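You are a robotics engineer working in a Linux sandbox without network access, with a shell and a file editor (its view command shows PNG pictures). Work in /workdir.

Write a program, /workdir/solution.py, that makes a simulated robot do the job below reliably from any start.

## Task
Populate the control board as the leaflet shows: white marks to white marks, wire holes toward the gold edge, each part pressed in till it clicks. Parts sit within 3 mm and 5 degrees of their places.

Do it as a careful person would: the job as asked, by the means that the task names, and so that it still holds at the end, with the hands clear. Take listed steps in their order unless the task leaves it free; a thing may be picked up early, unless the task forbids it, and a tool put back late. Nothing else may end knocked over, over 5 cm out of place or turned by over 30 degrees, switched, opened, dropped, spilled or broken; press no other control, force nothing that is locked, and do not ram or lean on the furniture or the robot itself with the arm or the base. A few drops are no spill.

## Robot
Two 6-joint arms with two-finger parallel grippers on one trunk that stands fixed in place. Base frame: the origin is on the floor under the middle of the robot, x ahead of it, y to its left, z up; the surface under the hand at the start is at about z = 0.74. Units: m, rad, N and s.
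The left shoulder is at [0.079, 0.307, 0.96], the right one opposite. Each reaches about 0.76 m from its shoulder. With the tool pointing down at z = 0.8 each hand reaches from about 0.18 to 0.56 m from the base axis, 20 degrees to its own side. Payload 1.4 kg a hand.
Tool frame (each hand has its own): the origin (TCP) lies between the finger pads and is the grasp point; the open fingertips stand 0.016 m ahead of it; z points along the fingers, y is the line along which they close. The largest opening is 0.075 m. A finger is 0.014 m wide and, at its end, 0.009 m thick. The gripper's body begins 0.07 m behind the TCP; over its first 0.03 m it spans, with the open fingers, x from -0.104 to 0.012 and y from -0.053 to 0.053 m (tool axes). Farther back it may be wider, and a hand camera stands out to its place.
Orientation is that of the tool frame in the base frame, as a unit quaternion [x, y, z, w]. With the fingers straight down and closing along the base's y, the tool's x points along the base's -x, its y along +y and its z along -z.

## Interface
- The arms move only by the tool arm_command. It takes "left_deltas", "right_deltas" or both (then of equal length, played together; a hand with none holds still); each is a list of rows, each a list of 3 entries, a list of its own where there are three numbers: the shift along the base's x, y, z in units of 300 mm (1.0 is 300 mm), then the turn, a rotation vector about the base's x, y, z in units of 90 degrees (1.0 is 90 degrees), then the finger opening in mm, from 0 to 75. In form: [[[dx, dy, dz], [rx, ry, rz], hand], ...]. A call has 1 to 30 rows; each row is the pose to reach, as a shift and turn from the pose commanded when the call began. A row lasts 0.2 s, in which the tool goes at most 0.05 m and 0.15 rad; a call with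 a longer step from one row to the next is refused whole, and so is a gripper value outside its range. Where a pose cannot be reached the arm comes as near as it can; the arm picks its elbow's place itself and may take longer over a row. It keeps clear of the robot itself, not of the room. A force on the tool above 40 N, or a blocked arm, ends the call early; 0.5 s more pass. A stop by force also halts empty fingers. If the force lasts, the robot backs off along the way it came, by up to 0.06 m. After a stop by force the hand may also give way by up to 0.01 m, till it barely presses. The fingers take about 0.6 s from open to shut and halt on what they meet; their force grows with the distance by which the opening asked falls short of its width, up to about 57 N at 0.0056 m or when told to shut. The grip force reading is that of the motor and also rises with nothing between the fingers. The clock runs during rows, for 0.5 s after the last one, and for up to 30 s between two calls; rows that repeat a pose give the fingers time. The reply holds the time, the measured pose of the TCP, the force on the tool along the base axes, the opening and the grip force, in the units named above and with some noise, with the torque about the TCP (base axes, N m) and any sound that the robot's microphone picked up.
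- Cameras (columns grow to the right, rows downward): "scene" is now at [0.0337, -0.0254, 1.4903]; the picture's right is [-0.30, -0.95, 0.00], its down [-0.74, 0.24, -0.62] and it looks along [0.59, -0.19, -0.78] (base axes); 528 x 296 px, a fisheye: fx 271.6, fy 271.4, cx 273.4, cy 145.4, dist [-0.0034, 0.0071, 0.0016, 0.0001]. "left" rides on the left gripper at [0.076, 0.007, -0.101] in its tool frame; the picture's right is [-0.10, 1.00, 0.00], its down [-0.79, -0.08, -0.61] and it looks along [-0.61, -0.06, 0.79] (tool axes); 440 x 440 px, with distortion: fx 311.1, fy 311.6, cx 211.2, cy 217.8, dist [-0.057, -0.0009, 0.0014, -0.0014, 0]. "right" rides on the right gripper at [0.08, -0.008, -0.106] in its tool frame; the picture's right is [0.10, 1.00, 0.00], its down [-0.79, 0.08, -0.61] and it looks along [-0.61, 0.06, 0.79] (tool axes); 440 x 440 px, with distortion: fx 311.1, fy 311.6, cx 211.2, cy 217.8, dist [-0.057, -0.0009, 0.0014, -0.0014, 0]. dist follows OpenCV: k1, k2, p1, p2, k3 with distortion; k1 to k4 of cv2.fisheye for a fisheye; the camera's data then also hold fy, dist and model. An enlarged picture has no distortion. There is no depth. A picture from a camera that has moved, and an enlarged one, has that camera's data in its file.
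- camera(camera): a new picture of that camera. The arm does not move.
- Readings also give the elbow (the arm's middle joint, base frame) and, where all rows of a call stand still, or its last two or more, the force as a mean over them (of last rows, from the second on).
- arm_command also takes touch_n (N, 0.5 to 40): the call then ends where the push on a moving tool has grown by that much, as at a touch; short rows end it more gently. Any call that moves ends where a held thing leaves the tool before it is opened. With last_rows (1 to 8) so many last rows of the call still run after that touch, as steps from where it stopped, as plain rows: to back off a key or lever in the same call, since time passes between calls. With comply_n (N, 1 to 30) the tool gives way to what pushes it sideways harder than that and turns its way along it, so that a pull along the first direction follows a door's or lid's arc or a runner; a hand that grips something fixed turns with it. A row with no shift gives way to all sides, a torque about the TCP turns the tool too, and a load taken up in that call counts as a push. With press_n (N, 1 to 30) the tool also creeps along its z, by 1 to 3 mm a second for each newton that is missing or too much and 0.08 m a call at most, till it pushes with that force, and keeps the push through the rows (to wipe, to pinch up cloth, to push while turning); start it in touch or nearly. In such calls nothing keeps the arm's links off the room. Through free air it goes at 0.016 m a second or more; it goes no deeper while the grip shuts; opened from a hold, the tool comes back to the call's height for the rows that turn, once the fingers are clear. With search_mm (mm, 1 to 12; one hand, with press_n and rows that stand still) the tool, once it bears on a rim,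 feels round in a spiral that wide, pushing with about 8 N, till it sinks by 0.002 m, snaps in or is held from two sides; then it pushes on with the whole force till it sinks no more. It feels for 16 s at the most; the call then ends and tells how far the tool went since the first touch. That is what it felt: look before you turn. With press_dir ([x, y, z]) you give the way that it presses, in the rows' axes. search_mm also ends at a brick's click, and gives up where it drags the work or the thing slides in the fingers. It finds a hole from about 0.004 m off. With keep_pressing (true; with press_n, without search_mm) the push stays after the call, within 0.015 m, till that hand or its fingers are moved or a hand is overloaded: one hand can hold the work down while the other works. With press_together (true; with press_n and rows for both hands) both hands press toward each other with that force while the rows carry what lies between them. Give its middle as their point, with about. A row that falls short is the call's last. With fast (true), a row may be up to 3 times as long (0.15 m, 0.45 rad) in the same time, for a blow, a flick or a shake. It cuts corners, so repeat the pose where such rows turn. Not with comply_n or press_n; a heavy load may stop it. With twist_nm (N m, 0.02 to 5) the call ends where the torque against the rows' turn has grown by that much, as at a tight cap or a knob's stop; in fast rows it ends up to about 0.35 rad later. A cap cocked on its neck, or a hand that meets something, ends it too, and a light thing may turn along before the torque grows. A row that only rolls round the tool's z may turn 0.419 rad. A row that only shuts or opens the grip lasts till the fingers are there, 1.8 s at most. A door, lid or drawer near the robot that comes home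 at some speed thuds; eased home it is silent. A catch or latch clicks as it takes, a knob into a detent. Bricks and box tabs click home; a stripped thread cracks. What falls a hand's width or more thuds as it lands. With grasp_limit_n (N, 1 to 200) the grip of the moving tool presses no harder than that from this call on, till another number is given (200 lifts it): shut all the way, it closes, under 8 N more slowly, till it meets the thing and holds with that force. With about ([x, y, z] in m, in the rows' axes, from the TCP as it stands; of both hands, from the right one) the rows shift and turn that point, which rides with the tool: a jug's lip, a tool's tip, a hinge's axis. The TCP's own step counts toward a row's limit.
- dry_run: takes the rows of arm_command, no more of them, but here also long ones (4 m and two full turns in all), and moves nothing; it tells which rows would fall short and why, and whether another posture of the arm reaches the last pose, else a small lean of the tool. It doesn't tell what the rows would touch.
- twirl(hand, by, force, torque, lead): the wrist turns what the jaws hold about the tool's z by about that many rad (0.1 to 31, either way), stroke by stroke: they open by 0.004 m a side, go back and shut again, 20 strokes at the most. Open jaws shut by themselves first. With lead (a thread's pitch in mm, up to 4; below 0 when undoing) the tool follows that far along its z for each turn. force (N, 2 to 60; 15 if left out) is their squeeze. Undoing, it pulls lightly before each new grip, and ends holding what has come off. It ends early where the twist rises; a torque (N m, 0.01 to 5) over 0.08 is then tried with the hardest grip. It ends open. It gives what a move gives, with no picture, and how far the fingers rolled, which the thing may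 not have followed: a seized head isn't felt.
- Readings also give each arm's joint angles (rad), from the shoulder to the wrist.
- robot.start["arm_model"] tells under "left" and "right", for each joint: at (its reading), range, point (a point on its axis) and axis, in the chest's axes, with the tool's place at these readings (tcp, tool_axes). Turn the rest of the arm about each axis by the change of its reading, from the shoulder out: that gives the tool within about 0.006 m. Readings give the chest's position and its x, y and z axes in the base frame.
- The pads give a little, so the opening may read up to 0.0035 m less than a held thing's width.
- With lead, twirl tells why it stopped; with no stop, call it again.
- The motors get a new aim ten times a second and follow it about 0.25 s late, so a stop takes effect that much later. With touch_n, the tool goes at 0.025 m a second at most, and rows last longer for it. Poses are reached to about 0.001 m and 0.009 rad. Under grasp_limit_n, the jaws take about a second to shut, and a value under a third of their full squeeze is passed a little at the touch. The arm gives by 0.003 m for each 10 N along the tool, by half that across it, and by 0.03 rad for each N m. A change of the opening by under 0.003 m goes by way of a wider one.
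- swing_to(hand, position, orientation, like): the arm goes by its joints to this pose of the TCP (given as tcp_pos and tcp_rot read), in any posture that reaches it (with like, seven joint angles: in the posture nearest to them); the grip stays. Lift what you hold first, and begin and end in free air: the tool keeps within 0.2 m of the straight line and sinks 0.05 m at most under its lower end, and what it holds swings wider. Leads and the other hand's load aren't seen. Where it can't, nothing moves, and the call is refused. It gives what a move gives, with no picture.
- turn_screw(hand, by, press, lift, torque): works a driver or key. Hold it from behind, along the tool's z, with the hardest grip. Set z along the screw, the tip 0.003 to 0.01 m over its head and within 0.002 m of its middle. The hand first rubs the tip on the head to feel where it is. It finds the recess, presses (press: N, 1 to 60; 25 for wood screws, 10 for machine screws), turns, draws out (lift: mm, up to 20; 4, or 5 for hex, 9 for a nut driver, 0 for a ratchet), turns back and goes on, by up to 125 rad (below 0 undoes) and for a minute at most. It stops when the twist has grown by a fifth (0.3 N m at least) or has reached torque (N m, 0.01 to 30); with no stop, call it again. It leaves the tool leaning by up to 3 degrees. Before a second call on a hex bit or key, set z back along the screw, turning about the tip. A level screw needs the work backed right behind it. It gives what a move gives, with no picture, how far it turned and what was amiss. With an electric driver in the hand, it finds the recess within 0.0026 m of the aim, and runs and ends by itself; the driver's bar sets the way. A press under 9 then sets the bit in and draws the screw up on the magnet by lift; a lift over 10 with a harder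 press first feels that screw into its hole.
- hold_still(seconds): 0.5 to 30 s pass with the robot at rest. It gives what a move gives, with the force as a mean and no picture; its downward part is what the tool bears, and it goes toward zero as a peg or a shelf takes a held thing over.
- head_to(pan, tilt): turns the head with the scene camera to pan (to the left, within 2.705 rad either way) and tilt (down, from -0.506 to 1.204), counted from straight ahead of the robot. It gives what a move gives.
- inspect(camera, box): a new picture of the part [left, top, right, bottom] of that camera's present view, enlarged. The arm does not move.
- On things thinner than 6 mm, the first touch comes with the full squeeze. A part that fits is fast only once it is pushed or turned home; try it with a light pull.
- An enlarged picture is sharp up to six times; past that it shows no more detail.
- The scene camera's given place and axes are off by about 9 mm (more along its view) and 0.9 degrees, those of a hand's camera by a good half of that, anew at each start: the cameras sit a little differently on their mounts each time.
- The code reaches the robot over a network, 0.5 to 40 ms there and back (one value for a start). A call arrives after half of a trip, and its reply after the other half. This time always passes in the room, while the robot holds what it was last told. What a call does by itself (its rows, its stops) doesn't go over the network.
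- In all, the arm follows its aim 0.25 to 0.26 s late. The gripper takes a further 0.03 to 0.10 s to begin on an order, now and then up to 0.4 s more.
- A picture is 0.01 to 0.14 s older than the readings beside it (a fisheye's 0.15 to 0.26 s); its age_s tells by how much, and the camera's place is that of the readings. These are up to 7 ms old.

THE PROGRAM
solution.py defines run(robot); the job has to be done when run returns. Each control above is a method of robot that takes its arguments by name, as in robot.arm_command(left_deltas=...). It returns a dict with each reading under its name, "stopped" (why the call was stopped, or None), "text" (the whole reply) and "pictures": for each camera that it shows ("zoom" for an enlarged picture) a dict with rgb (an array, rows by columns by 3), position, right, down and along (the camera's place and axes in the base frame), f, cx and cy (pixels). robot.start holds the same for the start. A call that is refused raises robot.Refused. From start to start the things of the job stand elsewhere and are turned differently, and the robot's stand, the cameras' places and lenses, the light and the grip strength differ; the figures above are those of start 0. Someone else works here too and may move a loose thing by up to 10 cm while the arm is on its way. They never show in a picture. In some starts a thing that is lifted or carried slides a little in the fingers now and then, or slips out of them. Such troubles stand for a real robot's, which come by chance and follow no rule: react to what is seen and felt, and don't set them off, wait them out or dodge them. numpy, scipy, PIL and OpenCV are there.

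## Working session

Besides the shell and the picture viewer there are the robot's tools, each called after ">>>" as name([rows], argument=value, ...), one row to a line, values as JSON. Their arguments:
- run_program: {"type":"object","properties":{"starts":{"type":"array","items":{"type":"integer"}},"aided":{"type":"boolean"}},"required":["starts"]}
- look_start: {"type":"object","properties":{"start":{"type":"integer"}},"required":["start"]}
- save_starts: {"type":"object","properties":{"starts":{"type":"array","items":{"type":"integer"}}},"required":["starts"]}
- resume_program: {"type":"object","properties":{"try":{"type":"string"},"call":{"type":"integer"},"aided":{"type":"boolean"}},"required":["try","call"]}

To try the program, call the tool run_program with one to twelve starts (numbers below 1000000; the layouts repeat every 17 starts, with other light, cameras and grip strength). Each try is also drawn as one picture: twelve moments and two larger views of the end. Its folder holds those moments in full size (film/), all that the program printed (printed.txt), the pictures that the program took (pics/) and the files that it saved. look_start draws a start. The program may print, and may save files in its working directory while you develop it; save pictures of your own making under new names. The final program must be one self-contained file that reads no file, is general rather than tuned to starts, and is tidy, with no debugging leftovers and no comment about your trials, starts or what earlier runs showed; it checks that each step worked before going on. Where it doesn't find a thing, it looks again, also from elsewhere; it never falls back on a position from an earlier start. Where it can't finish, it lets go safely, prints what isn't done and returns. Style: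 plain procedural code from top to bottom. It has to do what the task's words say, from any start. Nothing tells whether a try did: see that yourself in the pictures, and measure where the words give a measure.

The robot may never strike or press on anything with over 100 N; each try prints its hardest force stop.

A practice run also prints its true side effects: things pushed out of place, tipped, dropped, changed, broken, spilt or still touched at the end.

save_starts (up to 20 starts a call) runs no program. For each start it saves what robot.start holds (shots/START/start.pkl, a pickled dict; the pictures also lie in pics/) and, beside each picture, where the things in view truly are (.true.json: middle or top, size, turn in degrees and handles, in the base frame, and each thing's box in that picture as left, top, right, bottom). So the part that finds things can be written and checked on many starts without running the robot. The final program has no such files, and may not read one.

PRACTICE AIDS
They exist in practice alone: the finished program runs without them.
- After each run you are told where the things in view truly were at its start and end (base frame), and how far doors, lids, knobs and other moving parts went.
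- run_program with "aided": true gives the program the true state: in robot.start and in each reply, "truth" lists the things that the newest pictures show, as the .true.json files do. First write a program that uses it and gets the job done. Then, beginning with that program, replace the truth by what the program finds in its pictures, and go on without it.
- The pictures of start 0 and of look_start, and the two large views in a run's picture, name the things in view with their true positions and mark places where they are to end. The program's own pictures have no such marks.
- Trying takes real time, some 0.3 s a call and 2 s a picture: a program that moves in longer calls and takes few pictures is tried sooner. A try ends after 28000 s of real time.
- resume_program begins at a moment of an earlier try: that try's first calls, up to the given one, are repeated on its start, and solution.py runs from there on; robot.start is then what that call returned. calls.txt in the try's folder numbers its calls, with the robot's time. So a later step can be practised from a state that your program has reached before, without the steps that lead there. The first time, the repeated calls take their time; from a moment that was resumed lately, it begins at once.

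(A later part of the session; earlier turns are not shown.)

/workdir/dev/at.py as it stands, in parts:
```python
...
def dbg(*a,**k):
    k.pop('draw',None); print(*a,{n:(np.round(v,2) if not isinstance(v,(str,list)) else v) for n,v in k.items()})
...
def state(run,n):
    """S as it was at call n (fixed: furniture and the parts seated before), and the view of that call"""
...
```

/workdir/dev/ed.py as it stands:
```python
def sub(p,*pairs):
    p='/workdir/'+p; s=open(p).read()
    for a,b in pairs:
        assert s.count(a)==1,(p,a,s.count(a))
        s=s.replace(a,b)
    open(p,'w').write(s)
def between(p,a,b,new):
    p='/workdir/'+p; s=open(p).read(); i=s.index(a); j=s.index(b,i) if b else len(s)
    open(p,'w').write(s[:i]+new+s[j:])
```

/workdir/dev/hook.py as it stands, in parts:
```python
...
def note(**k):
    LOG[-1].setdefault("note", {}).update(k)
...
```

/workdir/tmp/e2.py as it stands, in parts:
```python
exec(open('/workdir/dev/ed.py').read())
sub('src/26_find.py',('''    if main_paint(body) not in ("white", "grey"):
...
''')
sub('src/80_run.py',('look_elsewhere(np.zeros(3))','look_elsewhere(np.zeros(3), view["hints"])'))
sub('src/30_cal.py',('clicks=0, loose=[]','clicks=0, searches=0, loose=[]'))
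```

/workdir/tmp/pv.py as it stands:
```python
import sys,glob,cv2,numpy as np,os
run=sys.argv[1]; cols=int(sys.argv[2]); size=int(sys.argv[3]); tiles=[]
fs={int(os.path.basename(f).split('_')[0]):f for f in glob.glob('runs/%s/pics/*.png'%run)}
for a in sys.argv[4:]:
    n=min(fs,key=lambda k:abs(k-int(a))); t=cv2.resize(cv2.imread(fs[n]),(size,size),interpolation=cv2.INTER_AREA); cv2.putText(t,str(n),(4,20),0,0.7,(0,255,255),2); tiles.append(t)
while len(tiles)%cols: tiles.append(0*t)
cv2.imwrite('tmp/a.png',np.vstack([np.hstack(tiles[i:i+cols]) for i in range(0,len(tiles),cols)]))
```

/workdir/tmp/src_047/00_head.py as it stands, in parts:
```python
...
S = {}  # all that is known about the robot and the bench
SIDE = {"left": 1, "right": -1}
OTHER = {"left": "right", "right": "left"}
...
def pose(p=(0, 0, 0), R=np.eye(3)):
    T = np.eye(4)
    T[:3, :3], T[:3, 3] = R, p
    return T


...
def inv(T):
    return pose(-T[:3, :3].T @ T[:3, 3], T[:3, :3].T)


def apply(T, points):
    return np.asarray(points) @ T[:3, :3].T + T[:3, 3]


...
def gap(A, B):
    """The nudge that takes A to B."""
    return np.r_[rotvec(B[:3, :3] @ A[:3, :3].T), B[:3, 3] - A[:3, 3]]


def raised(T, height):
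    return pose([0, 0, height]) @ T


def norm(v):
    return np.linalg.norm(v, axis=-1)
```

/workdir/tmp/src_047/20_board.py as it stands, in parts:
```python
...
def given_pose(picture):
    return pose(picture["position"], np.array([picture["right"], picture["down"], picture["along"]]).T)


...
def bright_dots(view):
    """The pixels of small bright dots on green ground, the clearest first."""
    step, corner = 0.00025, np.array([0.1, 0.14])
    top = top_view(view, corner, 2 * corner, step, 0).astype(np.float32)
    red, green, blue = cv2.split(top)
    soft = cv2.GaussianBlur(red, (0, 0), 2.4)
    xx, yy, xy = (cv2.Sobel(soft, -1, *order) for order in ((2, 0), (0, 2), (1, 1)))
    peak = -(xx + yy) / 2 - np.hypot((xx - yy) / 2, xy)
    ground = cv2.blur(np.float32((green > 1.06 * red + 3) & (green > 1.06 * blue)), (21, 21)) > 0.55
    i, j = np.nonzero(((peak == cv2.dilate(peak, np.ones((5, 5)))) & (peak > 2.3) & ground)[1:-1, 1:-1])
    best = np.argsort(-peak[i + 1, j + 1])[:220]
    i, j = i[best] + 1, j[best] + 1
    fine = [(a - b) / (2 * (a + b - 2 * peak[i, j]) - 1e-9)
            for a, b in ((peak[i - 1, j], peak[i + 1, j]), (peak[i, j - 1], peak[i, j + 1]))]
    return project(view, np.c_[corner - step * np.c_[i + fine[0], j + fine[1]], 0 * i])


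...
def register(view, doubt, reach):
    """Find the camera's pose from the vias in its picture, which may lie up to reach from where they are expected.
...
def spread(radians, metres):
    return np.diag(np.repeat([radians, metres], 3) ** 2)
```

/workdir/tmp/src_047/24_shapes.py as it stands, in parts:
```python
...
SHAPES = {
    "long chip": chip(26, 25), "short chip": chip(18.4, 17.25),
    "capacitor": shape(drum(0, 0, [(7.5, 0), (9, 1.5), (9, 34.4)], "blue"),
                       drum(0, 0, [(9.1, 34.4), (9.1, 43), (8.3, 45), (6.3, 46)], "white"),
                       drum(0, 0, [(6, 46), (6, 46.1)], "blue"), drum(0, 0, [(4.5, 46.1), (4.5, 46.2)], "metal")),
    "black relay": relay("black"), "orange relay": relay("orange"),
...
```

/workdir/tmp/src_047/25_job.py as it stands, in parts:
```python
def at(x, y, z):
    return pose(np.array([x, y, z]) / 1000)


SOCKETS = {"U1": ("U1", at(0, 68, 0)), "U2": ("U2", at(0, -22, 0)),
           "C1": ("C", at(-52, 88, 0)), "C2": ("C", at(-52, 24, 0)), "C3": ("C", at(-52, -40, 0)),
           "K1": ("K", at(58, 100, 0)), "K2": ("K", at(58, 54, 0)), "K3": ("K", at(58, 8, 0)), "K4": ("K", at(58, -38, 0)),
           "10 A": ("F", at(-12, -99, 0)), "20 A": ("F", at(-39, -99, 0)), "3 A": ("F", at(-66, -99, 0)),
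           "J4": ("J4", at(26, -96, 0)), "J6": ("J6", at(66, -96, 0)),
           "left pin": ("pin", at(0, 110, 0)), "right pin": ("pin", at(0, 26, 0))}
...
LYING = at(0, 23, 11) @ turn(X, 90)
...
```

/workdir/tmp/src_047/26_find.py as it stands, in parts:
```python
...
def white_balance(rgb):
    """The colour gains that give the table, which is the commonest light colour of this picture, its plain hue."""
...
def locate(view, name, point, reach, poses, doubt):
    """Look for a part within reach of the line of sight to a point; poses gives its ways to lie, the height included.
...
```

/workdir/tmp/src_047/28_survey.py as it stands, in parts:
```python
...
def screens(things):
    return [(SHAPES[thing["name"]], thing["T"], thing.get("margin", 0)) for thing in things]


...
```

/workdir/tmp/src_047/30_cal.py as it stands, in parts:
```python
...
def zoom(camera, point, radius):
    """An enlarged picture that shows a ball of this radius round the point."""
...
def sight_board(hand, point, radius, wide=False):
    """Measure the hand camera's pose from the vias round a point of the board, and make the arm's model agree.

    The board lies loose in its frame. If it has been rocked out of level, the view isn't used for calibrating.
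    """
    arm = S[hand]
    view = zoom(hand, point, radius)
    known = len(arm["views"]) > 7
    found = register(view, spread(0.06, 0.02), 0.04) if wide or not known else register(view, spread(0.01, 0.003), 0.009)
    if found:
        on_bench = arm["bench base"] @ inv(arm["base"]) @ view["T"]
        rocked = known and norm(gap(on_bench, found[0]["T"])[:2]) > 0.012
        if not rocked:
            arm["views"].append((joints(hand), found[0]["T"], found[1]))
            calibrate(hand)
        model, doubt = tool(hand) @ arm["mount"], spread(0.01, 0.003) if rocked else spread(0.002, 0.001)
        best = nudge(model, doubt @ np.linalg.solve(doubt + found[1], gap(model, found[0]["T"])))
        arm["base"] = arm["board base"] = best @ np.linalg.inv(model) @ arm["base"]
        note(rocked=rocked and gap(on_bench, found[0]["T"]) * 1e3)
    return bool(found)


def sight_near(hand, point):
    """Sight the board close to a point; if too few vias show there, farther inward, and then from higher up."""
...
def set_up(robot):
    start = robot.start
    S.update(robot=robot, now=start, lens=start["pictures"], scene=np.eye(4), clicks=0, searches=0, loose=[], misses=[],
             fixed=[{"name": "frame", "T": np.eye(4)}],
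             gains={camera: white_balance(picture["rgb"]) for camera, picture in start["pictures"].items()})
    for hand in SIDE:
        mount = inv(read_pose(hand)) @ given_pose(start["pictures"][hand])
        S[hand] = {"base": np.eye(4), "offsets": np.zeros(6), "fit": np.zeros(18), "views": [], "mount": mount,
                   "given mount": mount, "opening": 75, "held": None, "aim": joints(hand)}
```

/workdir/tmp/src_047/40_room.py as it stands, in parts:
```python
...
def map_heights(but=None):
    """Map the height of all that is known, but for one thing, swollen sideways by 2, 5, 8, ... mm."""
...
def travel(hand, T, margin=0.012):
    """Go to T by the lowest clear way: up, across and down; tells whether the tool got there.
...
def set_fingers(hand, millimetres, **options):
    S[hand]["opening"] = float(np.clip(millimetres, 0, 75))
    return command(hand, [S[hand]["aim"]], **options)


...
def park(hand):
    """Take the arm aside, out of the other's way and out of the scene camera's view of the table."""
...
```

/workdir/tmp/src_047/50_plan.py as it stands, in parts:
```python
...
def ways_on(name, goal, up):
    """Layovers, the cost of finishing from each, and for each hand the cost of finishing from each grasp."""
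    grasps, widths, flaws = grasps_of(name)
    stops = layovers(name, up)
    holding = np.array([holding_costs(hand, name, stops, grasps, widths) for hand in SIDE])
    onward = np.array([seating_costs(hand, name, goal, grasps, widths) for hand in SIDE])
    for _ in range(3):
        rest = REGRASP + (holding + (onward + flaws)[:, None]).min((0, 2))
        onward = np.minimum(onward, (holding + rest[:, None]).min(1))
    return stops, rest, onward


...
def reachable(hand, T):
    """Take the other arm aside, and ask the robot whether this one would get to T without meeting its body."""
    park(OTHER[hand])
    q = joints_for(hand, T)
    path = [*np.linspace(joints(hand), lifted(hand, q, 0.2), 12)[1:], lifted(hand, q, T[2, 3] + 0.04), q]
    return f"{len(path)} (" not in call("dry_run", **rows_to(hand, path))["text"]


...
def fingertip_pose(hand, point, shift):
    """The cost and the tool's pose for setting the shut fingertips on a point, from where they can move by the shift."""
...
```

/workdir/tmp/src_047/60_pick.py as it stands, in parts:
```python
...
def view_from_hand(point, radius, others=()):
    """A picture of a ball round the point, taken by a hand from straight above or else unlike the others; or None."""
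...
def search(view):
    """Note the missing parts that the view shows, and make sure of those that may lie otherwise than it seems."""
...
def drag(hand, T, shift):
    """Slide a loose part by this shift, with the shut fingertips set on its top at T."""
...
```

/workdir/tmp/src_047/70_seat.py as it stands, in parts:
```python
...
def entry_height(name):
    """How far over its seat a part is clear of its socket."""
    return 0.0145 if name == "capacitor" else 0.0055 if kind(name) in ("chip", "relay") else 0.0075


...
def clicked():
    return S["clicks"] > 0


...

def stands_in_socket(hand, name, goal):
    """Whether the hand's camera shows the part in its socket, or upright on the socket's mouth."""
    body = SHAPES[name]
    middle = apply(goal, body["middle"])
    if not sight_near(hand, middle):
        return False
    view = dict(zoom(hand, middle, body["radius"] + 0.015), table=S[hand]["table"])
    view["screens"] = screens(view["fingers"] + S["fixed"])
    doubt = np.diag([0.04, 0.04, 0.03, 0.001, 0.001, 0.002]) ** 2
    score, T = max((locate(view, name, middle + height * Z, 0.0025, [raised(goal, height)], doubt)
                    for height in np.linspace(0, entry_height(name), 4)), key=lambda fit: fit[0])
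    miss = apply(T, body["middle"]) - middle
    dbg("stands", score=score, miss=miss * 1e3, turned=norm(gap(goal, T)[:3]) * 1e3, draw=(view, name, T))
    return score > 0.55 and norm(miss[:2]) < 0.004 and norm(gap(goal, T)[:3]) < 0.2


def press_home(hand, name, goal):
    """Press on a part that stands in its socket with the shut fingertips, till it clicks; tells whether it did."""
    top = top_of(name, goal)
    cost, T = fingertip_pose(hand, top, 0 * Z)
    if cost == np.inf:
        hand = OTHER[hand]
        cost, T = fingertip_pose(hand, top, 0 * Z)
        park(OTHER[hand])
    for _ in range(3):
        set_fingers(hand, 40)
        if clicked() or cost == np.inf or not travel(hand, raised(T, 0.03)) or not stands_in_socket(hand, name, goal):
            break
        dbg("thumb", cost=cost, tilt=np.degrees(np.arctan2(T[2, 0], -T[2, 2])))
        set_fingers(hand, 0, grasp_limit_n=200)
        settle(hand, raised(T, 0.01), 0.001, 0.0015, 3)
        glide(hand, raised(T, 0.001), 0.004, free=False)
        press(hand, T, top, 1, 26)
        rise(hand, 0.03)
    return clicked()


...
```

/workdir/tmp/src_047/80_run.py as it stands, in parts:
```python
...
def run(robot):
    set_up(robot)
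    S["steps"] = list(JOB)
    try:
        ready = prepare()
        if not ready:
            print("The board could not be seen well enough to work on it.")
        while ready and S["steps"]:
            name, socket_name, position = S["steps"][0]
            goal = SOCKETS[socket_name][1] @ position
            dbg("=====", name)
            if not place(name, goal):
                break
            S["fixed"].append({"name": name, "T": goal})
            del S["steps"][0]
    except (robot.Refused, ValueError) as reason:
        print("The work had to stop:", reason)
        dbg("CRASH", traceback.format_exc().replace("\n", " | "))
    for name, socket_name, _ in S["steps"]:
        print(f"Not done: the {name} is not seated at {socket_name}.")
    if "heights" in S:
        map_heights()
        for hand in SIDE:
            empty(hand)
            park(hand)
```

View /workdir/tmp/a.png

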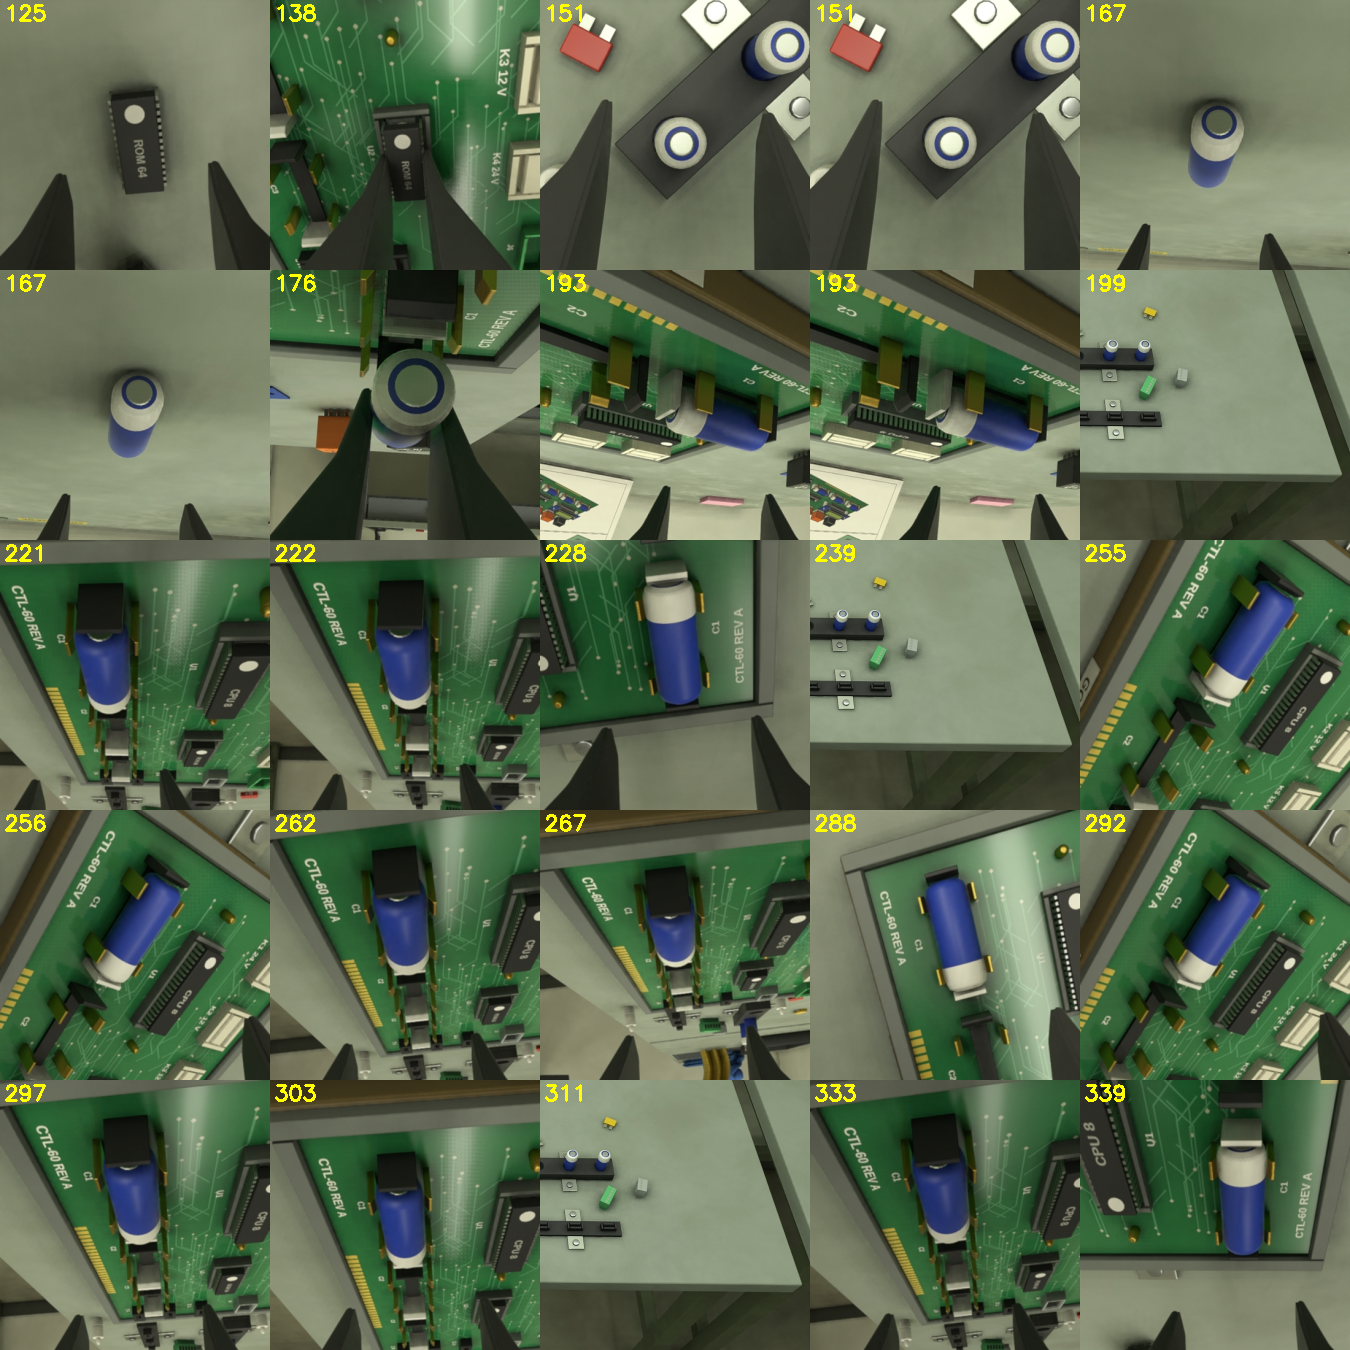

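```bash
cd /workdir; python3 tmp/pv.py 047_start161 3 440 175 176 194 212 216 228; sed -n 143,170p runs/047_start161/calls.txt | tr '\n' ';'; cat src/50_plan.py | grep -v "^\s*dbg(" | sed -n '195,260p'
```

```text
143 266.4 s arm_command;144 267.5 s arm_command;145 269.1 s arm_command;146 270.0 s arm_command;147 271.6 s arm_command;148 276.6 s arm_command;149 276.6 s inspect;150 277.0 s inspect;151 279.9 s arm_command;152 281.1 s arm_command;153 282.8 s arm_command;154 284.1 s arm_command;155 285.5 s arm_command;156 286.8 s arm_command;157 288.1 s arm_command;158 289.3 s arm_command;159 290.6 s arm_command;160 291.9 s arm_command;161 293.1 s arm_command;162 294.0 s arm_command;163 295.7 s arm_command;164 296.7 s arm_command;165 299.9 s arm_command;166 299.9 s inspect;167 300.3 s inspect;168 302.5 s arm_command;169 308.4 s arm_command;170 311.3 s arm_command;    map_heights(but=thing)
    grasps, widths, flaws = grasps_of(name)
    poses = alike(name, thing["T"], True)
    picking = np.array([pose_costs(hand, poses, grasps, widths, askew=0.2 + 0.25 * thing["fallen"]) + flaws for hand in SIDE])
    onward = np.array([seating_costs(hand, name, goal, grasps, widths) for hand in SIDE])
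    costs = picking + np.minimum(onward, toppling_costs(name, grasps))[:, None]
    if costs.min() > REGRASP + 1 + 3 * (name == "capacitor"):
        costs = np.minimum(costs, picking + ways_on(name, goal, thing["T"][2, :3])[2][:, None])
    order = np.unravel_index(np.argsort(costs, axis=None)[:40], costs.shape)
    return [(costs[h, k, g], list(SIDE)[h], poses[k] @ grasps[g], widths[g]) for h, k, g in zip(*order) if costs[h, k, g] < np.inf]


def top_of(name, T):
    corners = apply(T, SHAPES[name]["corners"])
    top = corners[corners[:, 2] > corners[:, 2].max() - 0.0012]
    return np.r_[(top.min(0) + top.max(0))[:2] / 2, top[:, 2].max()]


def fingertip_pose(hand, point, shift):
    """The cost and the tool's pose for setting the shut fingertips on a point, from where they can move by the shift."""
    tips = np.array([turn(Y, tilt) @ DOWN @ at(0.55 * np.clip(tilt, -10, 10), 0, -15.5) for tilt in range(-50, 21, 10)]
                    + [turn(X, tilt) @ DOWN @ at(0, 2.4 * np.sign(tilt), -15.5) for tilt in (-55, -45, 45, 55)])
    poses = np.array([pose(point + share * shift) @ turn(Z, yaw) for yaw in range(0, 360, 15) for share in np.linspace(0, 1, 5)])
    costs = pose_costs(hand, poses, tips, np.zeros(len(tips)), True).reshape(-1, 5, len(tips)).max(1)
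    yaw, tip = np.unravel_index(costs.argmin(), costs.shape)
    return costs.min(), poses[5 * yaw] @ tips[tip]


def settled(name, T):
    """The pose of a part at T once it has slid off what it leans on, resting on z = 0; a fuse topples onto its side."""
    up, middle = T[2, :3] + 1e-6, apply(T, SHAPES[name]["middle"])
    up = T[:3, :3] @ (up * (X if kind(name) == "fuse" else X + Y if name in ROUND and abs(up[2]) < 0.7 else abs(up) == abs(up).max()))
    axis = np.cross(up, Z) + 1e-12
    T = pose(middle, rot(axis / norm(axis) * np.arctan2(norm(axis), up[2]))) @ pose(-middle) @ T
    return raised(T, -apply(T, SHAPES[name]["corners"])[:, 2].min())


def drag_choice(thing, goal, limit, failed):
    """The hand, its pose and the shift by which to slide a part so that it costs less than limit to go on; or None."""
    name, middle, flat = thing["name"], middle_of(thing), settled(thing["name"], thing["T"])
    map_heights(but=thing)
    grasps, widths, flaws = grasps_of(name)
    inner = lambda T: middle * [0.15, 0.15, 0] + apply(T, SHAPES[name]["faces"][::3, 0]) * [0.85, 0.85, 1]
    shifts = np.array([[apply(turn(Z, yaw), r * X) for r in np.arange(1, 49) * 0.003] for yaw in range(0, 360, 20)])
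    moved = inner(thing["T"]) + shifts[:, :, None]
    sunk = np.clip(height_under(moved, 0) - moved[..., 2] - 0.001, 0, 0.01).mean(2)
    climbs = np.maximum.accumulate(sunk - np.minimum.accumulate(sunk, 1), 1)[:, 3::4].ravel()
    shifts = shifts[:, 3::4].reshape(-1, 3)
    floors = height_under(inner(flat) + shifts[:, None], 0)
    fits = (np.ptp(floors, axis=1) < 0.0015) & (middle[0] + shifts[:, 0] > min(-0.13, middle[0])) & (climbs < 0.002)
    if not fits.any():
        return None
    shifts, poses = shifts[fits], np.array([pose(shift + floor * Z) @ flat for shift, floor in zip(shifts[fits], floors[fits, 0])])
    onward = np.minimum(ways_on(name, goal, flat[2, :3])[2], toppling_costs(name, grasps)) + flaws
    costs = np.min([holding_costs(hand, name, poses, grasps, widths) + rest for hand, rest in zip(SIDE, onward)], (0, 2))
    costs += 10 * (name in ROUND and abs(flat[2, 2]) > 0.9)  # it may topple
    costs += 20 * norm(shifts) + 15000 * climbs[fits] + 6 * sum(norm(middle + shifts - T[:3, 3]) < 0.025 for T in failed)
    for i in np.argsort(costs)[:min(20, (costs < limit).sum())]:
        for cost, T, hand in sorted(((*fingertip_pose(hand, top_of(name, thing["T"]), shifts[i]), hand) for hand in SIDE),
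                                    key=lambda choice: choice[0]):
            if cost < np.inf and reachable(hand, T):
                return hand, T, shifts[i]
    return None
```

View /workdir/tmp/a.png

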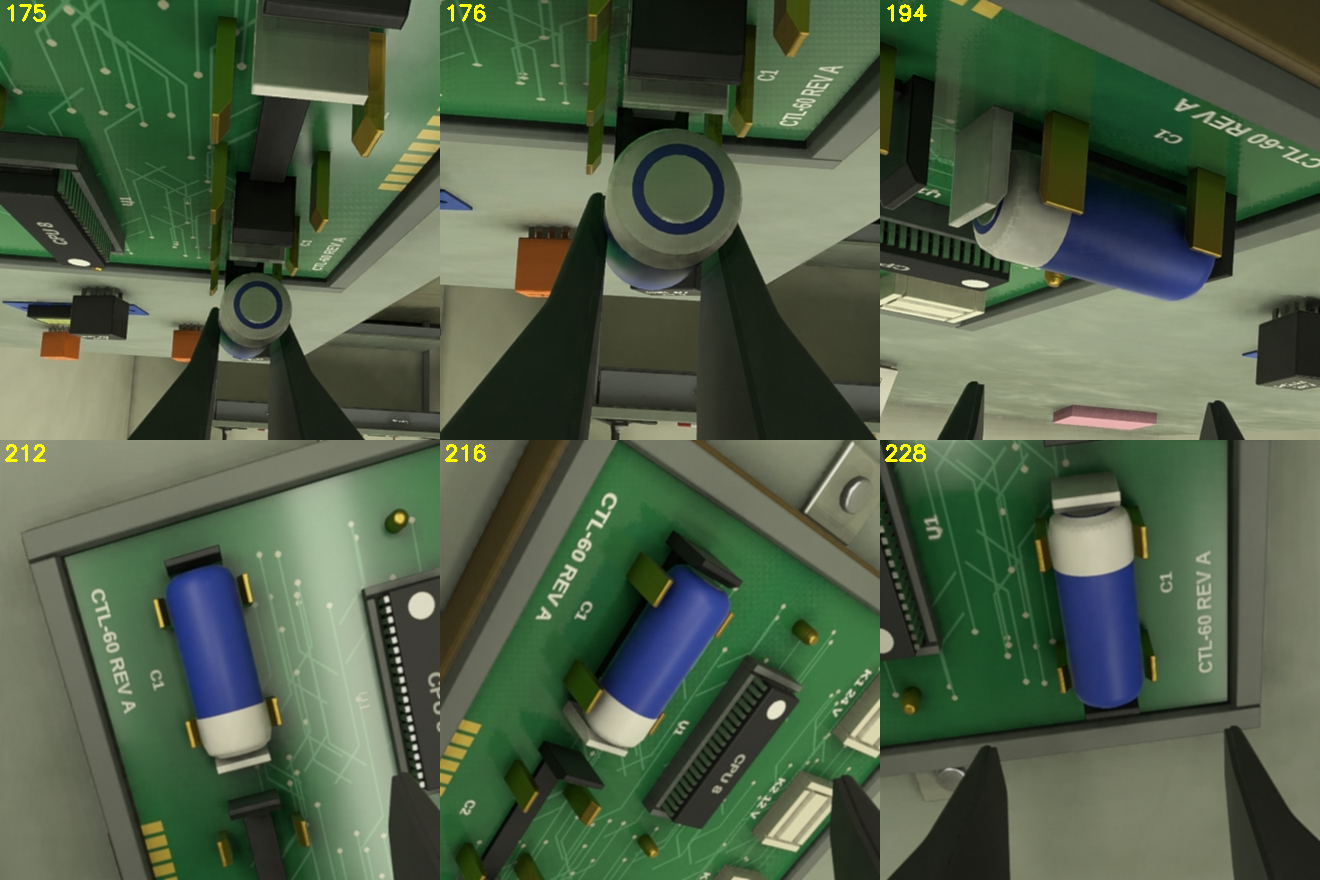

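```bash
cd /workdir; python3 - <<'E'
import glob,re
tot=0
for f in sorted(glob.glob('runs/0[34]*/dbg.txt')):
    if int(f[5:8])<36: continue
    L=open(f).read().split('\n'); name=None
    for i,l in enumerate(L):
        if '=====' in l: name=l.split('===== ')[1]
        if ' stands ' in l:
            tot+=1
            sc=float(re.search(r'score=([\d.-]+)',l)[1])
            if 'thumb' not in L[i+1] or sc<0.66: print(f[5:-8],name,l, 'thumb' in L[i+1])
print(tot)
E
cat dev/at.py; sed -n '/^def locate(/,/^def locate_fallen/p' src/26_find.py; sed -n '/^def register/,$p' src/20_board.py; sed -n '/^def alike/,/^def /p' src/50_plan.py
```

```text
036_start42 orange relay 612 stands score=0.91 miss=[-0.3 -0.5  2.5] turned=212.70 False
038_start59 capacitor 203 stands score=0.64 miss=[1.8 0.9 1.4] turned=7.34 True
041_start101 long chip 96 stands score=0.52 miss=[-3.3  0.1 -1.1] turned=88.84 False
041_start97 long chip 103 stands score=0.56 miss=[-1.6 -0.5  2.1] turned=107.24 True
042_start107 yellow fuse 771 stands score=0.41 miss=[-2.6 -0.3  0. ] turned=0.00 False
042_start111 short chip 128 stands score=0.80 miss=[ 0.9 -3.9 -0.7] turned=41.09 False
044_start120 orange relay 353 stands score=0.28 miss=[-1.9 -2.3  1.8] turned=0.00 False
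046_start150 yellow fuse 692 stands score=0.72 miss=[-2.8  2.9  8.6] turned=194.72 False
106
exec(open('/workdir/dev/vis.py').read())
from pic import files
def dbg(*a,**k):
    k.pop('draw',None); print(*a,{n:(np.round(v,2) if not isinstance(v,(str,list)) else v) for n,v in k.items()})
_C={}
def state(run,n):
    """S as it was at call n (fixed: furniture and the parts seated before), and the view of that call"""
    if run not in _C:
        d=pickle.load(open('/workdir/runs/%s/log.pkl'%run,'rb')); _C.clear(); _C[run]=d,files(run)[0],[l.split() for l in open('/workdir/runs/%s/dbg.txt'%run)]
    d,F,D=_C[run]; L=d['log']; e=L[n-1]
    S.clear(); S.update(pickle.loads(d['S']))
    S['now']=[x for x in L[:n] if 'left_tcp_pos' in x][-1]
    for h in SIDE: S[h].update(e['arms'][h])
    done=sum(1 for l in D if l[1]=='=====' and int(l[0])<n)-1
    goals=[SOCKETS[s][1]@p for _,s,p in JOB[:max(done,0)]]
    S['fixed']=[t for t in S['fixed'] if kind(t['name']) not in RESTS or any(np.allclose(t['T'],g) for g in goals)]
    S['steps']=JOB[max(done,0):]; S['loose']=[]; map_heights()
    return view_of(run,n)
def view_of(run,n):
    d,F,D=_C[run]; e=d['log'][n-1]
    if n not in F: return None
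    cam=e['args']['camera']; p=e['pics'].get('zoom') or e['pics'][cam]
    v={'rgb':np.ascontiguousarray(cv2.imread(F[n])[...,::-1]),'f':p['f'],'c':np.array([p['cx'],p['cy']])}
    if 'gains' in S: v['rgb']=cv2.transform(v['rgb'],S['gains'][cam])
    if cam=='scene': v['T']=e['scene']
    else: v.update(T=tool(cam)@S[cam]['mount'],fingers=fingers(cam),table=S[cam].get('table'))
    return v
def truth_at(run,n):
    B=np.r_[np.round((-S['base'][:2,3]-[0.34,0.02])/0.05)*0.05+[0.34,0.02],0.756]
    return [dict(t,m=np.array(t['centre'])-B) for t in _C[run][0]['log'][n-1].get('truth',[])]
def events(pattern,tag):
    for d in sorted(glob.glob('/workdir/runs/'+pattern)):
        if os.path.exists(d+'/dbg.txt'):
            for l in open(d+'/dbg.txt'):
                w=l.split()
                if w[1]==tag: yield os.path.basename(d),int(w[0]),l
def locate(view, name, point, reach, poses, doubt):
    """Look for a part within reach of the line of sight to a point; poses gives its ways to lie, the height included.

    Gives the likeness (up to 1) and the pose of the best fit.
    """
    body = SHAPES[name]
    patch = cut_out(view, point, reach + body["radius"] + 0.008)
    steps = np.arange(-int(reach / GRAIN / 2), int(reach / GRAIN / 2) + 1) * 2
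    shifts, middle, guesses = np.stack(np.meshgrid(steps, steps), -1).reshape(-1, 2), project(patch, point), []
    for T in poses:
        own = apply(T, body["middle"])
        scores = likeness(patch, body, pose(on_plane(patch, middle[None], own[2])[0] - own) @ T, shifts)
        guesses.append((scores.max(), pose(on_plane(patch, middle + shifts[[scores.argmax()]], own[2])[0] - own) @ T))
    guesses.sort(key=lambda guess: -guess[0])
    if guesses[0][0] < 0.5:
        return guesses[0]
    tried, fits, patch["screens"] = [], [], view.get("screens", [])
    for score, T in guesses:
        if len(tried) < 3 + len(poses) // 150 and score > guesses[0][0] - 0.08 and all(norm(gap(T, other)[:3]) > 0.3 for other in tried):
            tried.append(T)
            T = fit_shape(patch, body, T, doubt, (2, 1))[0]
            T, _, edges = fit_shape(view, body, T, doubt, (2, 1) if view["f"] > 1.5 * patch["f"] else (1,))
            fits.append((0.7 * likeness(patch, body, T, np.zeros((1, 2), int))[0] + 0.3 * edges, T))
    return max(fits, key=lambda fit: fit[0])
def register(view, doubt, reach):
    """Find the camera's pose from the vias in its picture, which may lie up to reach from where they are expected.

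    Gives the corrected view and its covariance, or None.
    """
    pixels = bright_dots(view)
    dots, guesses = on_plane(view, pixels, 0), []
    for dot in dots[:30]:
        near = norm(dots - dot) < 0.03
        anchors = VIAS[norm(VIAS - dot) < reach]
        if near.sum() < 5 or not len(anchors):
            continue
        for degrees in (-6, -3, 0, 3, 6) if reach > 0.01 else (0,):
            for scale in (0.93, 1, 1.07) if reach > 0.01 else (1,):
                pattern = scale * apply(turn(Z, degrees), dots[near] - dot)
                distance, index = VIA_TREE.query(anchors[:, None] + pattern, distance_upper_bound=0.0015)
                score = np.exp(-(distance / 0.001) ** 2).sum(1)
                k = score.argmax()
                guesses.append((score[k], (VIAS[index[k][distance[k] < 1]], pixels[near][distance[k] < 1])))
    fits = [fit_vias(view, pixels, pairs, view["T"], doubt, (0, 0.0015, 0.001, 0.0006))
            for _, pairs in sorted(guesses, key=lambda guess: -guess[0])[:8]]
    if not fits:
        return None
    best = max(fits, key=lambda fit: fit[2])[0]
    best, cover, count = fit_vias(best, bright_dots(best), None, view["T"], doubt, (0.0007, 0.0005))
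    return (best, cover) if count >= (20 if reach > 0.01 else 10) else None


def spread(radians, metres):
    return np.diag(np.repeat([radians, metres], 3) ** 2)

def alike(name, T, grasped):
    """The poses (..., k, 4, 4) that look the same as T, as far as that makes a difference to a grasp or a placing."""
    step = 15 if name in ROUND else 360 if grasped else SYMMETRY.get(kind(name), 360)
    return np.asarray(T)[..., None, :, :] @ np.array([turn(Z, degrees) for degrees in range(0, 360, step)])


def tightness(T, widths):
```

```bash
cd /workdir; cat > tmp/t16.py <<'E'
exec(open('/workdir/dev/at.py').read())
import json
state('046_start144',185)
run='/workdir/runs/047_start161/pics/'
gains={c:white_balance(np.ascontiguousarray(cv2.imread(run+'000_%s.png'%c)[...,::-1])) for c in ('left','right')}
def load(n,cam):
    p=json.load(open(run+'%03d_zoom.json'%n))
    return {'rgb':cv2.transform(np.ascontiguousarray(cv2.imread(run+'%03d_zoom.png'%n)[...,::-1]),gains[cam]),'f':p['f'],'c':np.array([p['cx'],p['cy']]),'T':pose([-0.49,-0.12,-0.756])@given_pose(p)}
name='capacitor'; goal=SOCKETS['C1'][1]@LYING; body=SHAPES[name]; middle=apply(goal,body['middle'])
for n in (193,211,215,227,251,255):
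  for cam in ('left',):
    a,view=load(n,cam),load(n+1,cam); f=register(a,spread(0.06,0.02),0.04)
    if not f: print(n,'no reg'); continue
    view.update(T=f[0]['T'],table=S[cam]['table'],screens=screens(S['fixed']))
    doubt = np.diag([0.04, 0.04, 0.03, 0.001, 0.001, 0.002]) ** 2
    fits=[locate(view, name, middle + height * Z, 0.0025, [raised(goal, height)], doubt) for height in np.linspace(0, entry_height(name), 4)]
    print(n,[(round(s,2),np.round((apply(T,body['middle'])-middle)*1e3,1).tolist(),round(norm(gap(goal,T)[:3]),2)) for s,T in fits])
E
OMP_NUM_THREADS=1 timeout 200 python3 tmp/t16.py 2>&1 | sed 's/np.float64//g; s/np.float32//g'; sed -n '/^def wipe/,/^def after/p' src/50_plan.py; grep -n '"frame"' -A4 src/24_shapes.py | head -20; sed -n '/^def pose_costs/,/^def /p' src/50_plan.py
```

```text
193 no reg
211 [((0.88), [-0.1, -0.3, 1.0], (0.02)), ((0.84), [0.0, -1.3, 8.2], (0.11)), ((0.77), [-0.5, -0.6, 13.4], (0.06)), ((0.77), [-0.6, -0.0, 17.5], (0.05))]
215 [((0.85), [3.2, -2.2, -1.8], (0.06)), ((0.75), [-3.1, 0.2, 4.6], (0.02)), ((0.71), [-5.5, 1.3, 7.2], (0.02)), ((0.62), [-5.3, 2.2, 12.8], (0.02))]
227 [((0.69), [-0.4, -0.6, -1.4], (0.05)), ((0.81), [0.0, -1.9, 3.4], (0.05)), ((0.77), [0.1, -3.3, 7.9], (0.06)), ((0.74), [1.0, -5.0, 13.5], (0.06))]
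251 [((0.85), [-0.3, -1.7, 7.0], (0.11)), ((0.85), [-0.4, -1.7, 7.2], (0.11)), ((0.77), [-0.8, -0.9, 13.1], (0.05)), ((0.77), [0.6, -0.4, 17.8], (0.03))]
255 [((0.65), [0.2, -1.6, -0.4], (0.04)), ((0.73), [-6.2, 1.0, 6.1], (0.07)), ((0.72), [-6.9, 1.4, 7.0], (0.05)), ((0.55), [-6.0, 2.5, 14.0], (0.02))]
def wipe(hand, start, end, hinge=np.array([-0.004, 0, 0.0135])):
    """The tool's poses that swing a fuse's blades from one angle to another on a wall of an empty socket, or None.

    The fuse turns about the hinge, a point of the tool.
    """
    way, reach = np.sign(start - end), FUSE_TOP[2]
    for tilt in sorted(range(-10, 51, 5), key=lambda tilt: abs(tilt - 0.45 * start - 0.55 * end)):
        slant = np.radians(np.linspace(start, end, 7) - tilt)
        height = reach * np.cos(np.maximum(way * slant, 0)) + 0.0025
        ahead = way * 0.0085 + np.where(way * slant > 0, reach * np.sin(slant), (height - 0.008) * np.tan(slant))
        for wall in ("J4", "J6") if abs(start - tilt) < 43 else ():
            path = np.array([SOCKETS[wall][1] @ pose([x, 0, z]) @ turn(Y, -tilt) @ DOWN @ pose(-hinge) for x, z in zip(ahead, height)])
            if min(room(hand, path).min(), room(hand, raised(path, 0.03)).min()) > 0.1 and clearance(path, 0.019, 0, 0).min() > -0.001:
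                return path
    return None


def after_pivot(hand, goal):
73:    "frame": shape(block(both(86), both(126), (-16, 0), "any"), *bolted(0, 145), *bolted(0, -145),
74-                   *(block((85.5 * s, 93.5 * s), both(133.5), (-16, 3), "any") for s in (1, -1)),
75-                   *(block(both(93.5), (125.5 * s, 133.5 * s), (-16, 3), "any") for s in (1, -1)), grain=5),
76-    "capacitor rack": shape(block(both(16), both(70), (-16, 0), "black"), *bolted(27, 0), *bolted(-27, 0), grain=3),
77-    "fuse rack": shape(block(both(13), both(70), (-16, -12), "black"), *bolted(24, 0), *bolted(-24, 0),
def pose_costs(hand, poses, grasps, widths, exact=False, askew=0.2):
    """What it costs (n, m) to hold a part at each of the poses with each of the grasps; infinite where it can't be.

    With exact the part is to be pressed in. The motors' aim then runs ahead of the tool and needs more room from
    the trunk; the display can't be held by its ends, as the spacers' pegs stand there; and in the row of the fuses
    the camera sees no vias if it hangs low. The fingers close along a line that is level to within askew (rad).
    """
    up = poses[:, 2, :3]
    costs = np.full((len(poses), len(grasps)), np.inf)
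    level = (abs(up @ grasps[:, :3, 1].T) < askew) | (widths == 0)
    i, j = np.nonzero(level & (up @ grasps[:, :3, 2].T < -0.5))
    T = poses[i] @ grasps[j]
    free = np.minimum(room(hand, T), room(hand, raised(T, 0.03)) + 0.02)
    fits = free > 0.04
    if exact:
        blind = (T[:, 2, 0] < -0.73) & (T[:, 1, 3] < -0.07) & (widths[j] > 0)
        fits &= (off_trunk(T) > 0.021) & (widths[j] < 0.05) & ~blind
    i, j, T, free = (values[fits] for values in (i, j, T, free))
    for first in range(0, len(T), 4000):
        k = slice(first, first + 4000)
        costs[i[k], j[k]] = (0.8 * tightness(T[k], widths[j[k]]) + (1.5 + 2 * exact) * (1 + T[k, 2, 2]) + 20 * T[k, 2, 1] ** 2
                             + (2 + exact) * np.maximum(0, 1 - free[k] / 0.3) ** 2)
    return costs


def blade_angle(grasps):
```

```bash
cd /workdir; grep -c " rocked " runs/04[346]*/dbg.txt | tr '\n' ' ' | sed 's/runs\///g; s/\/dbg.txt//g'; echo; cat > tmp/e1.py <<'E'
exec(open('dev/ed.py').read())
sub('src/30_cal.py',
('''        note(rocked=rocked and''','''        if rocked or S["rocked"]:
            other = S[OTHER[hand]]
            other["board base"] = arm["base"] @ np.linalg.inv(arm["bench base"]) @ other["bench base"]
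        S["rocked"] = rocked
        note(rocked=rocked and'''),
('''scene=np.eye(4), clicks=0, searches=0, loose=[], misses=[],
             fixed=[{"name": "frame", "T": np.eye(4)}],''','''scene=np.eye(4), clicks=0, searches=0, rocked=False, nudges=0,
             loose=[], misses=[], fixed=[{"name": "frame", "T": np.eye(4)}],'''))
between('src/70_seat.py','def stands_in_socket','def press_home','''def shows_in_socket(view, name, goal):
    """Whether the view shows the part in its socket, or upright on the socket's mouth."""
    body = SHAPES[name]
    middle = apply(goal, body["middle"])
    view["screens"] = screens(view["fingers"] + S["fixed"])
    doubt = np.diag([0.04, 0.04, 0.03, 0.001, 0.001, 0.002]) ** 2
    score, T = max((locate(view, name, middle + height * Z, 0.0025, [raised(goal, height)], doubt)
                    for height in np.linspace(0, entry_height(name), 4)), key=lambda fit: fit[0])
    miss = apply(T, body["middle"]) - middle
    dbg("stands", score=score, miss=miss * 1e3, turned=norm(gap(goal, T)[:3]) * 1e3, draw=(view, name, T))
    return score > 0.55 and norm(miss[:2]) < 0.004 and norm(gap(goal, T)[:3]) < 0.2


def hover(hand, T):
    """Bring the open fingers over T and sight the board from there; tells whether that worked."""
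    park(OTHER[hand])
    set_fingers(hand, 40)
    return travel(hand, raised(T, 0.03)) and sight_near(hand, apply(T, 0.0155 * Z))


def stands_in_socket(hand, T, name, goal):
    """Whether the part is seen in its socket from over T, or else from straight above; if so, the hand is left over T."""
    middle, radius = apply(goal, SHAPES[name]["middle"]), SHAPES[name]["radius"] + 0.015
    if hover(hand, T) and shows_in_socket(dict(zoom(hand, middle, radius), table=S[hand]["table"]), name, goal):
        return True
    view = view_from_hand(middle, radius)
    return bool(view) and shows_in_socket(view, name, goal) and hover(hand, T)


''')
sub('src/70_seat.py',
('''        park(OTHER[hand])
    for _ in range(3):
        set_fingers(hand, 40)
        if clicked() or cost == np.inf or not travel(hand, raised(T, 0.03)) or not stands_in_socket(hand, name, goal):
''','''    for _ in range(3):
        if clicked() or cost == np.inf or not stands_in_socket(hand, T, name, goal):
'''))
open('src/70_seat.py','a').write('''

def level_board():
    """If the board has come to lie on a lip of its frame, slide it back with the fingertips till it drops in."""
    while S["rocked"] and S["nudges"] < 6:
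        S["nudges"] += 1
        map_heights()
        spots = np.array([(x, y, 0.002) for x in (-0.027, 0.027) for y in (0, -0.03, -0.06)])
        cost, T, hand = min(((*fingertip_pose(hand, spot, 0 * Z), hand) for hand in SIDE for spot in spots),
                            key=lambda choice: choice[0] + 10 * abs(choice[1][1, 3]))
        if cost == np.inf or not hover(hand, T) or not S["rocked"]:
            return
        arm = S[hand]
        board = arm["bench base"] @ inv(arm["board base"])
        downhill, off = board[:3, 2] * [1, 1, 0], board[:3, 3] * [1, 1, 0]
        dbg("LEVEL", hand, cost=cost, at=T[:3, 3] * 1e3, tilt=np.degrees(np.arccos(-T[2, 2])), downhill=downhill * 1e3, off=off * 1e3)
        drag(hand, raised(T, -0.002), 0.008 * downhill / norm(downhill) - off)
        arm["base"] = arm["board base"] = arm["bench base"]
        set_fingers(hand, 40)
        sight_near(hand, T[:3, 3])
        dbg("LEVELLED", rocked=str(S["rocked"]))
''')
sub('src/80_run.py',
('''            del S["steps"][0]
''','''            del S["steps"][0]
            level_board()
'''))
E
python3 tmp/e1.py; sed -n '/^def shows_in_socket/,$p' src/70_seat.py; sed -n '/^def tightness/,/^def /p' src/50_plan.py; cat mk.sh
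```

```text
043_start107:0 043_start111:0 043_start99:0 044_start117:0 044_start118:0 044_start119:0 044_start120:7 044_start121:0 044_start122:0 044_start123:0 044_start124:4 044_start125:9 044_start126:0 044_start127:0 044_start128:0 046_start141:0 046_start142:0 046_start143:0 046_start144:0 046_start145:0 046_start146:0 046_start147:0 046_start148:0 046_start149:0 046_start150:54 046_start151:0 046_start152:48 
def shows_in_socket(view, name, goal):
    """Whether the view shows the part in its socket, or upright on the socket's mouth."""
    body = SHAPES[name]
    middle = apply(goal, body["middle"])
    view["screens"] = screens(view["fingers"] + S["fixed"])
    doubt = np.diag([0.04, 0.04, 0.03, 0.001, 0.001, 0.002]) ** 2
    score, T = max((locate(view, name, middle + height * Z, 0.0025, [raised(goal, height)], doubt)
                    for height in np.linspace(0, entry_height(name), 4)), key=lambda fit: fit[0])
    miss = apply(T, body["middle"]) - middle
    dbg("stands", score=score, miss=miss * 1e3, turned=norm(gap(goal, T)[:3]) * 1e3, draw=(view, name, T))
    return score > 0.55 and norm(miss[:2]) < 0.004 and norm(gap(goal, T)[:3]) < 0.2


def hover(hand, T):
    """Bring the open fingers over T and sight the board from there; tells whether that worked."""
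    park(OTHER[hand])
    set_fingers(hand, 40)
    return travel(hand, raised(T, 0.03)) and sight_near(hand, apply(T, 0.0155 * Z))


def stands_in_socket(hand, T, name, goal):
    """Whether the part is seen in its socket from over T, or else from straight above; if so, the hand is left over T."""
    middle, radius = apply(goal, SHAPES[name]["middle"]), SHAPES[name]["radius"] + 0.015
    if hover(hand, T) and shows_in_socket(dict(zoom(hand, middle, radius), table=S[hand]["table"]), name, goal):
        return True
    view = view_from_hand(middle, radius)
    return bool(view) and shows_in_socket(view, name, goal) and hover(hand, T)


def press_home(hand, name, goal):
    """Press on a part that stands in its socket with the shut fingertips, till it clicks; tells whether it did."""
    top = top_of(name, goal)
    cost, T = fingertip_pose(hand, top, 0 * Z)
    if cost == np.inf:
        hand = OTHER[hand]
        cost, T = fingertip_pose(hand, top, 0 * Z)
    for _ in range(3):
        if clicked() or cost == np.inf or not stands_in_socket(hand, T, name, goal):
            break
        dbg("thumb", cost=cost, tilt=np.degrees(np.arctan2(T[2, 0], -T[2, 2])))
        set_fingers(hand, 0, grasp_limit_n=200)
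        settle(hand, raised(T, 0.01), 0.001, 0.0015, 3)
        glide(hand, raised(T, 0.001), 0.004, free=False)
        press(hand, T, top, 1, 26)
        rise(hand, 0.03)
    return clicked()


def seat(hand, goal):
    """Try to seat the held part; tells whether it clicked. If not, the hand may still hold it."""
    name, S["clicks"] = S[hand]["held"]["name"], 0
    if not insert(hand, goal) and holds(hand):
        return False
    near = norm((held_pose(hand) - goal)[:2, 3]) < 0.01
    let_go(hand, 30 * (name == "capacitor"))  # wider than its clips, or the fingers would lift the board by them
    rise(hand, 0.035)
    if near and not clicked():
        press_home(hand, name, goal)
    dbg("left", clicked=clicked())
    truth_check(hand, goal, name)
    return clicked()


def level_board():
    """If the board has come to lie on a lip of its frame, slide it back with the fingertips till it drops in."""
    while S["rocked"] and S["nudges"] < 6:
        S["nudges"] += 1
        map_heights()
        spots = np.array([(x, y, 0.002) for x in (-0.027, 0.027) for y in (0, -0.03, -0.06)])
        cost, T, hand = min(((*fingertip_pose(hand, spot, 0 * Z), hand) for hand in SIDE for spot in spots),
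                            key=lambda choice: choice[0] + 10 * abs(choice[1][1, 3]))
        if cost == np.inf or not hover(hand, T) or not S["rocked"]:
            return
        arm = S[hand]
        board = arm["bench base"] @ inv(arm["board base"])
        downhill, off = board[:3, 2] * [1, 1, 0], board[:3, 3] * [1, 1, 0]
        dbg("LEVEL", hand, cost=cost, at=T[:3, 3] * 1e3, tilt=np.degrees(np.arccos(-T[2, 2])), downhill=downhill * 1e3, off=off * 1e3)
        drag(hand, raised(T, -0.002), 0.008 * downhill / norm(downhill) - off)
        arm["base"] = arm["board base"] = arm["bench base"]
        set_fingers(hand, 40)
        sight_near(hand, T[:3, 3])
        dbg("LEVELLED", rocked=str(S["rocked"]))
def tightness(T, widths):
    """0 where the gripper has room to spare, up to 2 where it has little, 4 where it barely fits, and else infinite."""
    costs, tight = np.zeros(len(T)), np.arange(len(T))
    for cost, less, swell, slack, errors in ((1, 0, 1, 1, [0]), (1.8, 0, 0, 1, [-0.0025, 0.0025]), (4, 0, 0, 1, [0]), (np.inf, 0.0035, 0, 0, [0])):
        aside = np.zeros_like(T[tight])
        aside[:, :2, 3] = T[tight, :2, 0]
        tight = tight[np.min([clearance(T[tight] + error * aside, widths[tight] - less, swell, slack) for error in errors], 0) < 0.0002]
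        costs[tight] = cost
    return costs


def off_trunk(T):
#!/bin/bash
# usage: mk.sh file...  -> solution.py = src + given dev files + hook
cd /workdir; cat src/*.py "$@" dev/hook.py > solution.py; python3 -c "import ast;ast.parse(open('solution.py').read())"
```

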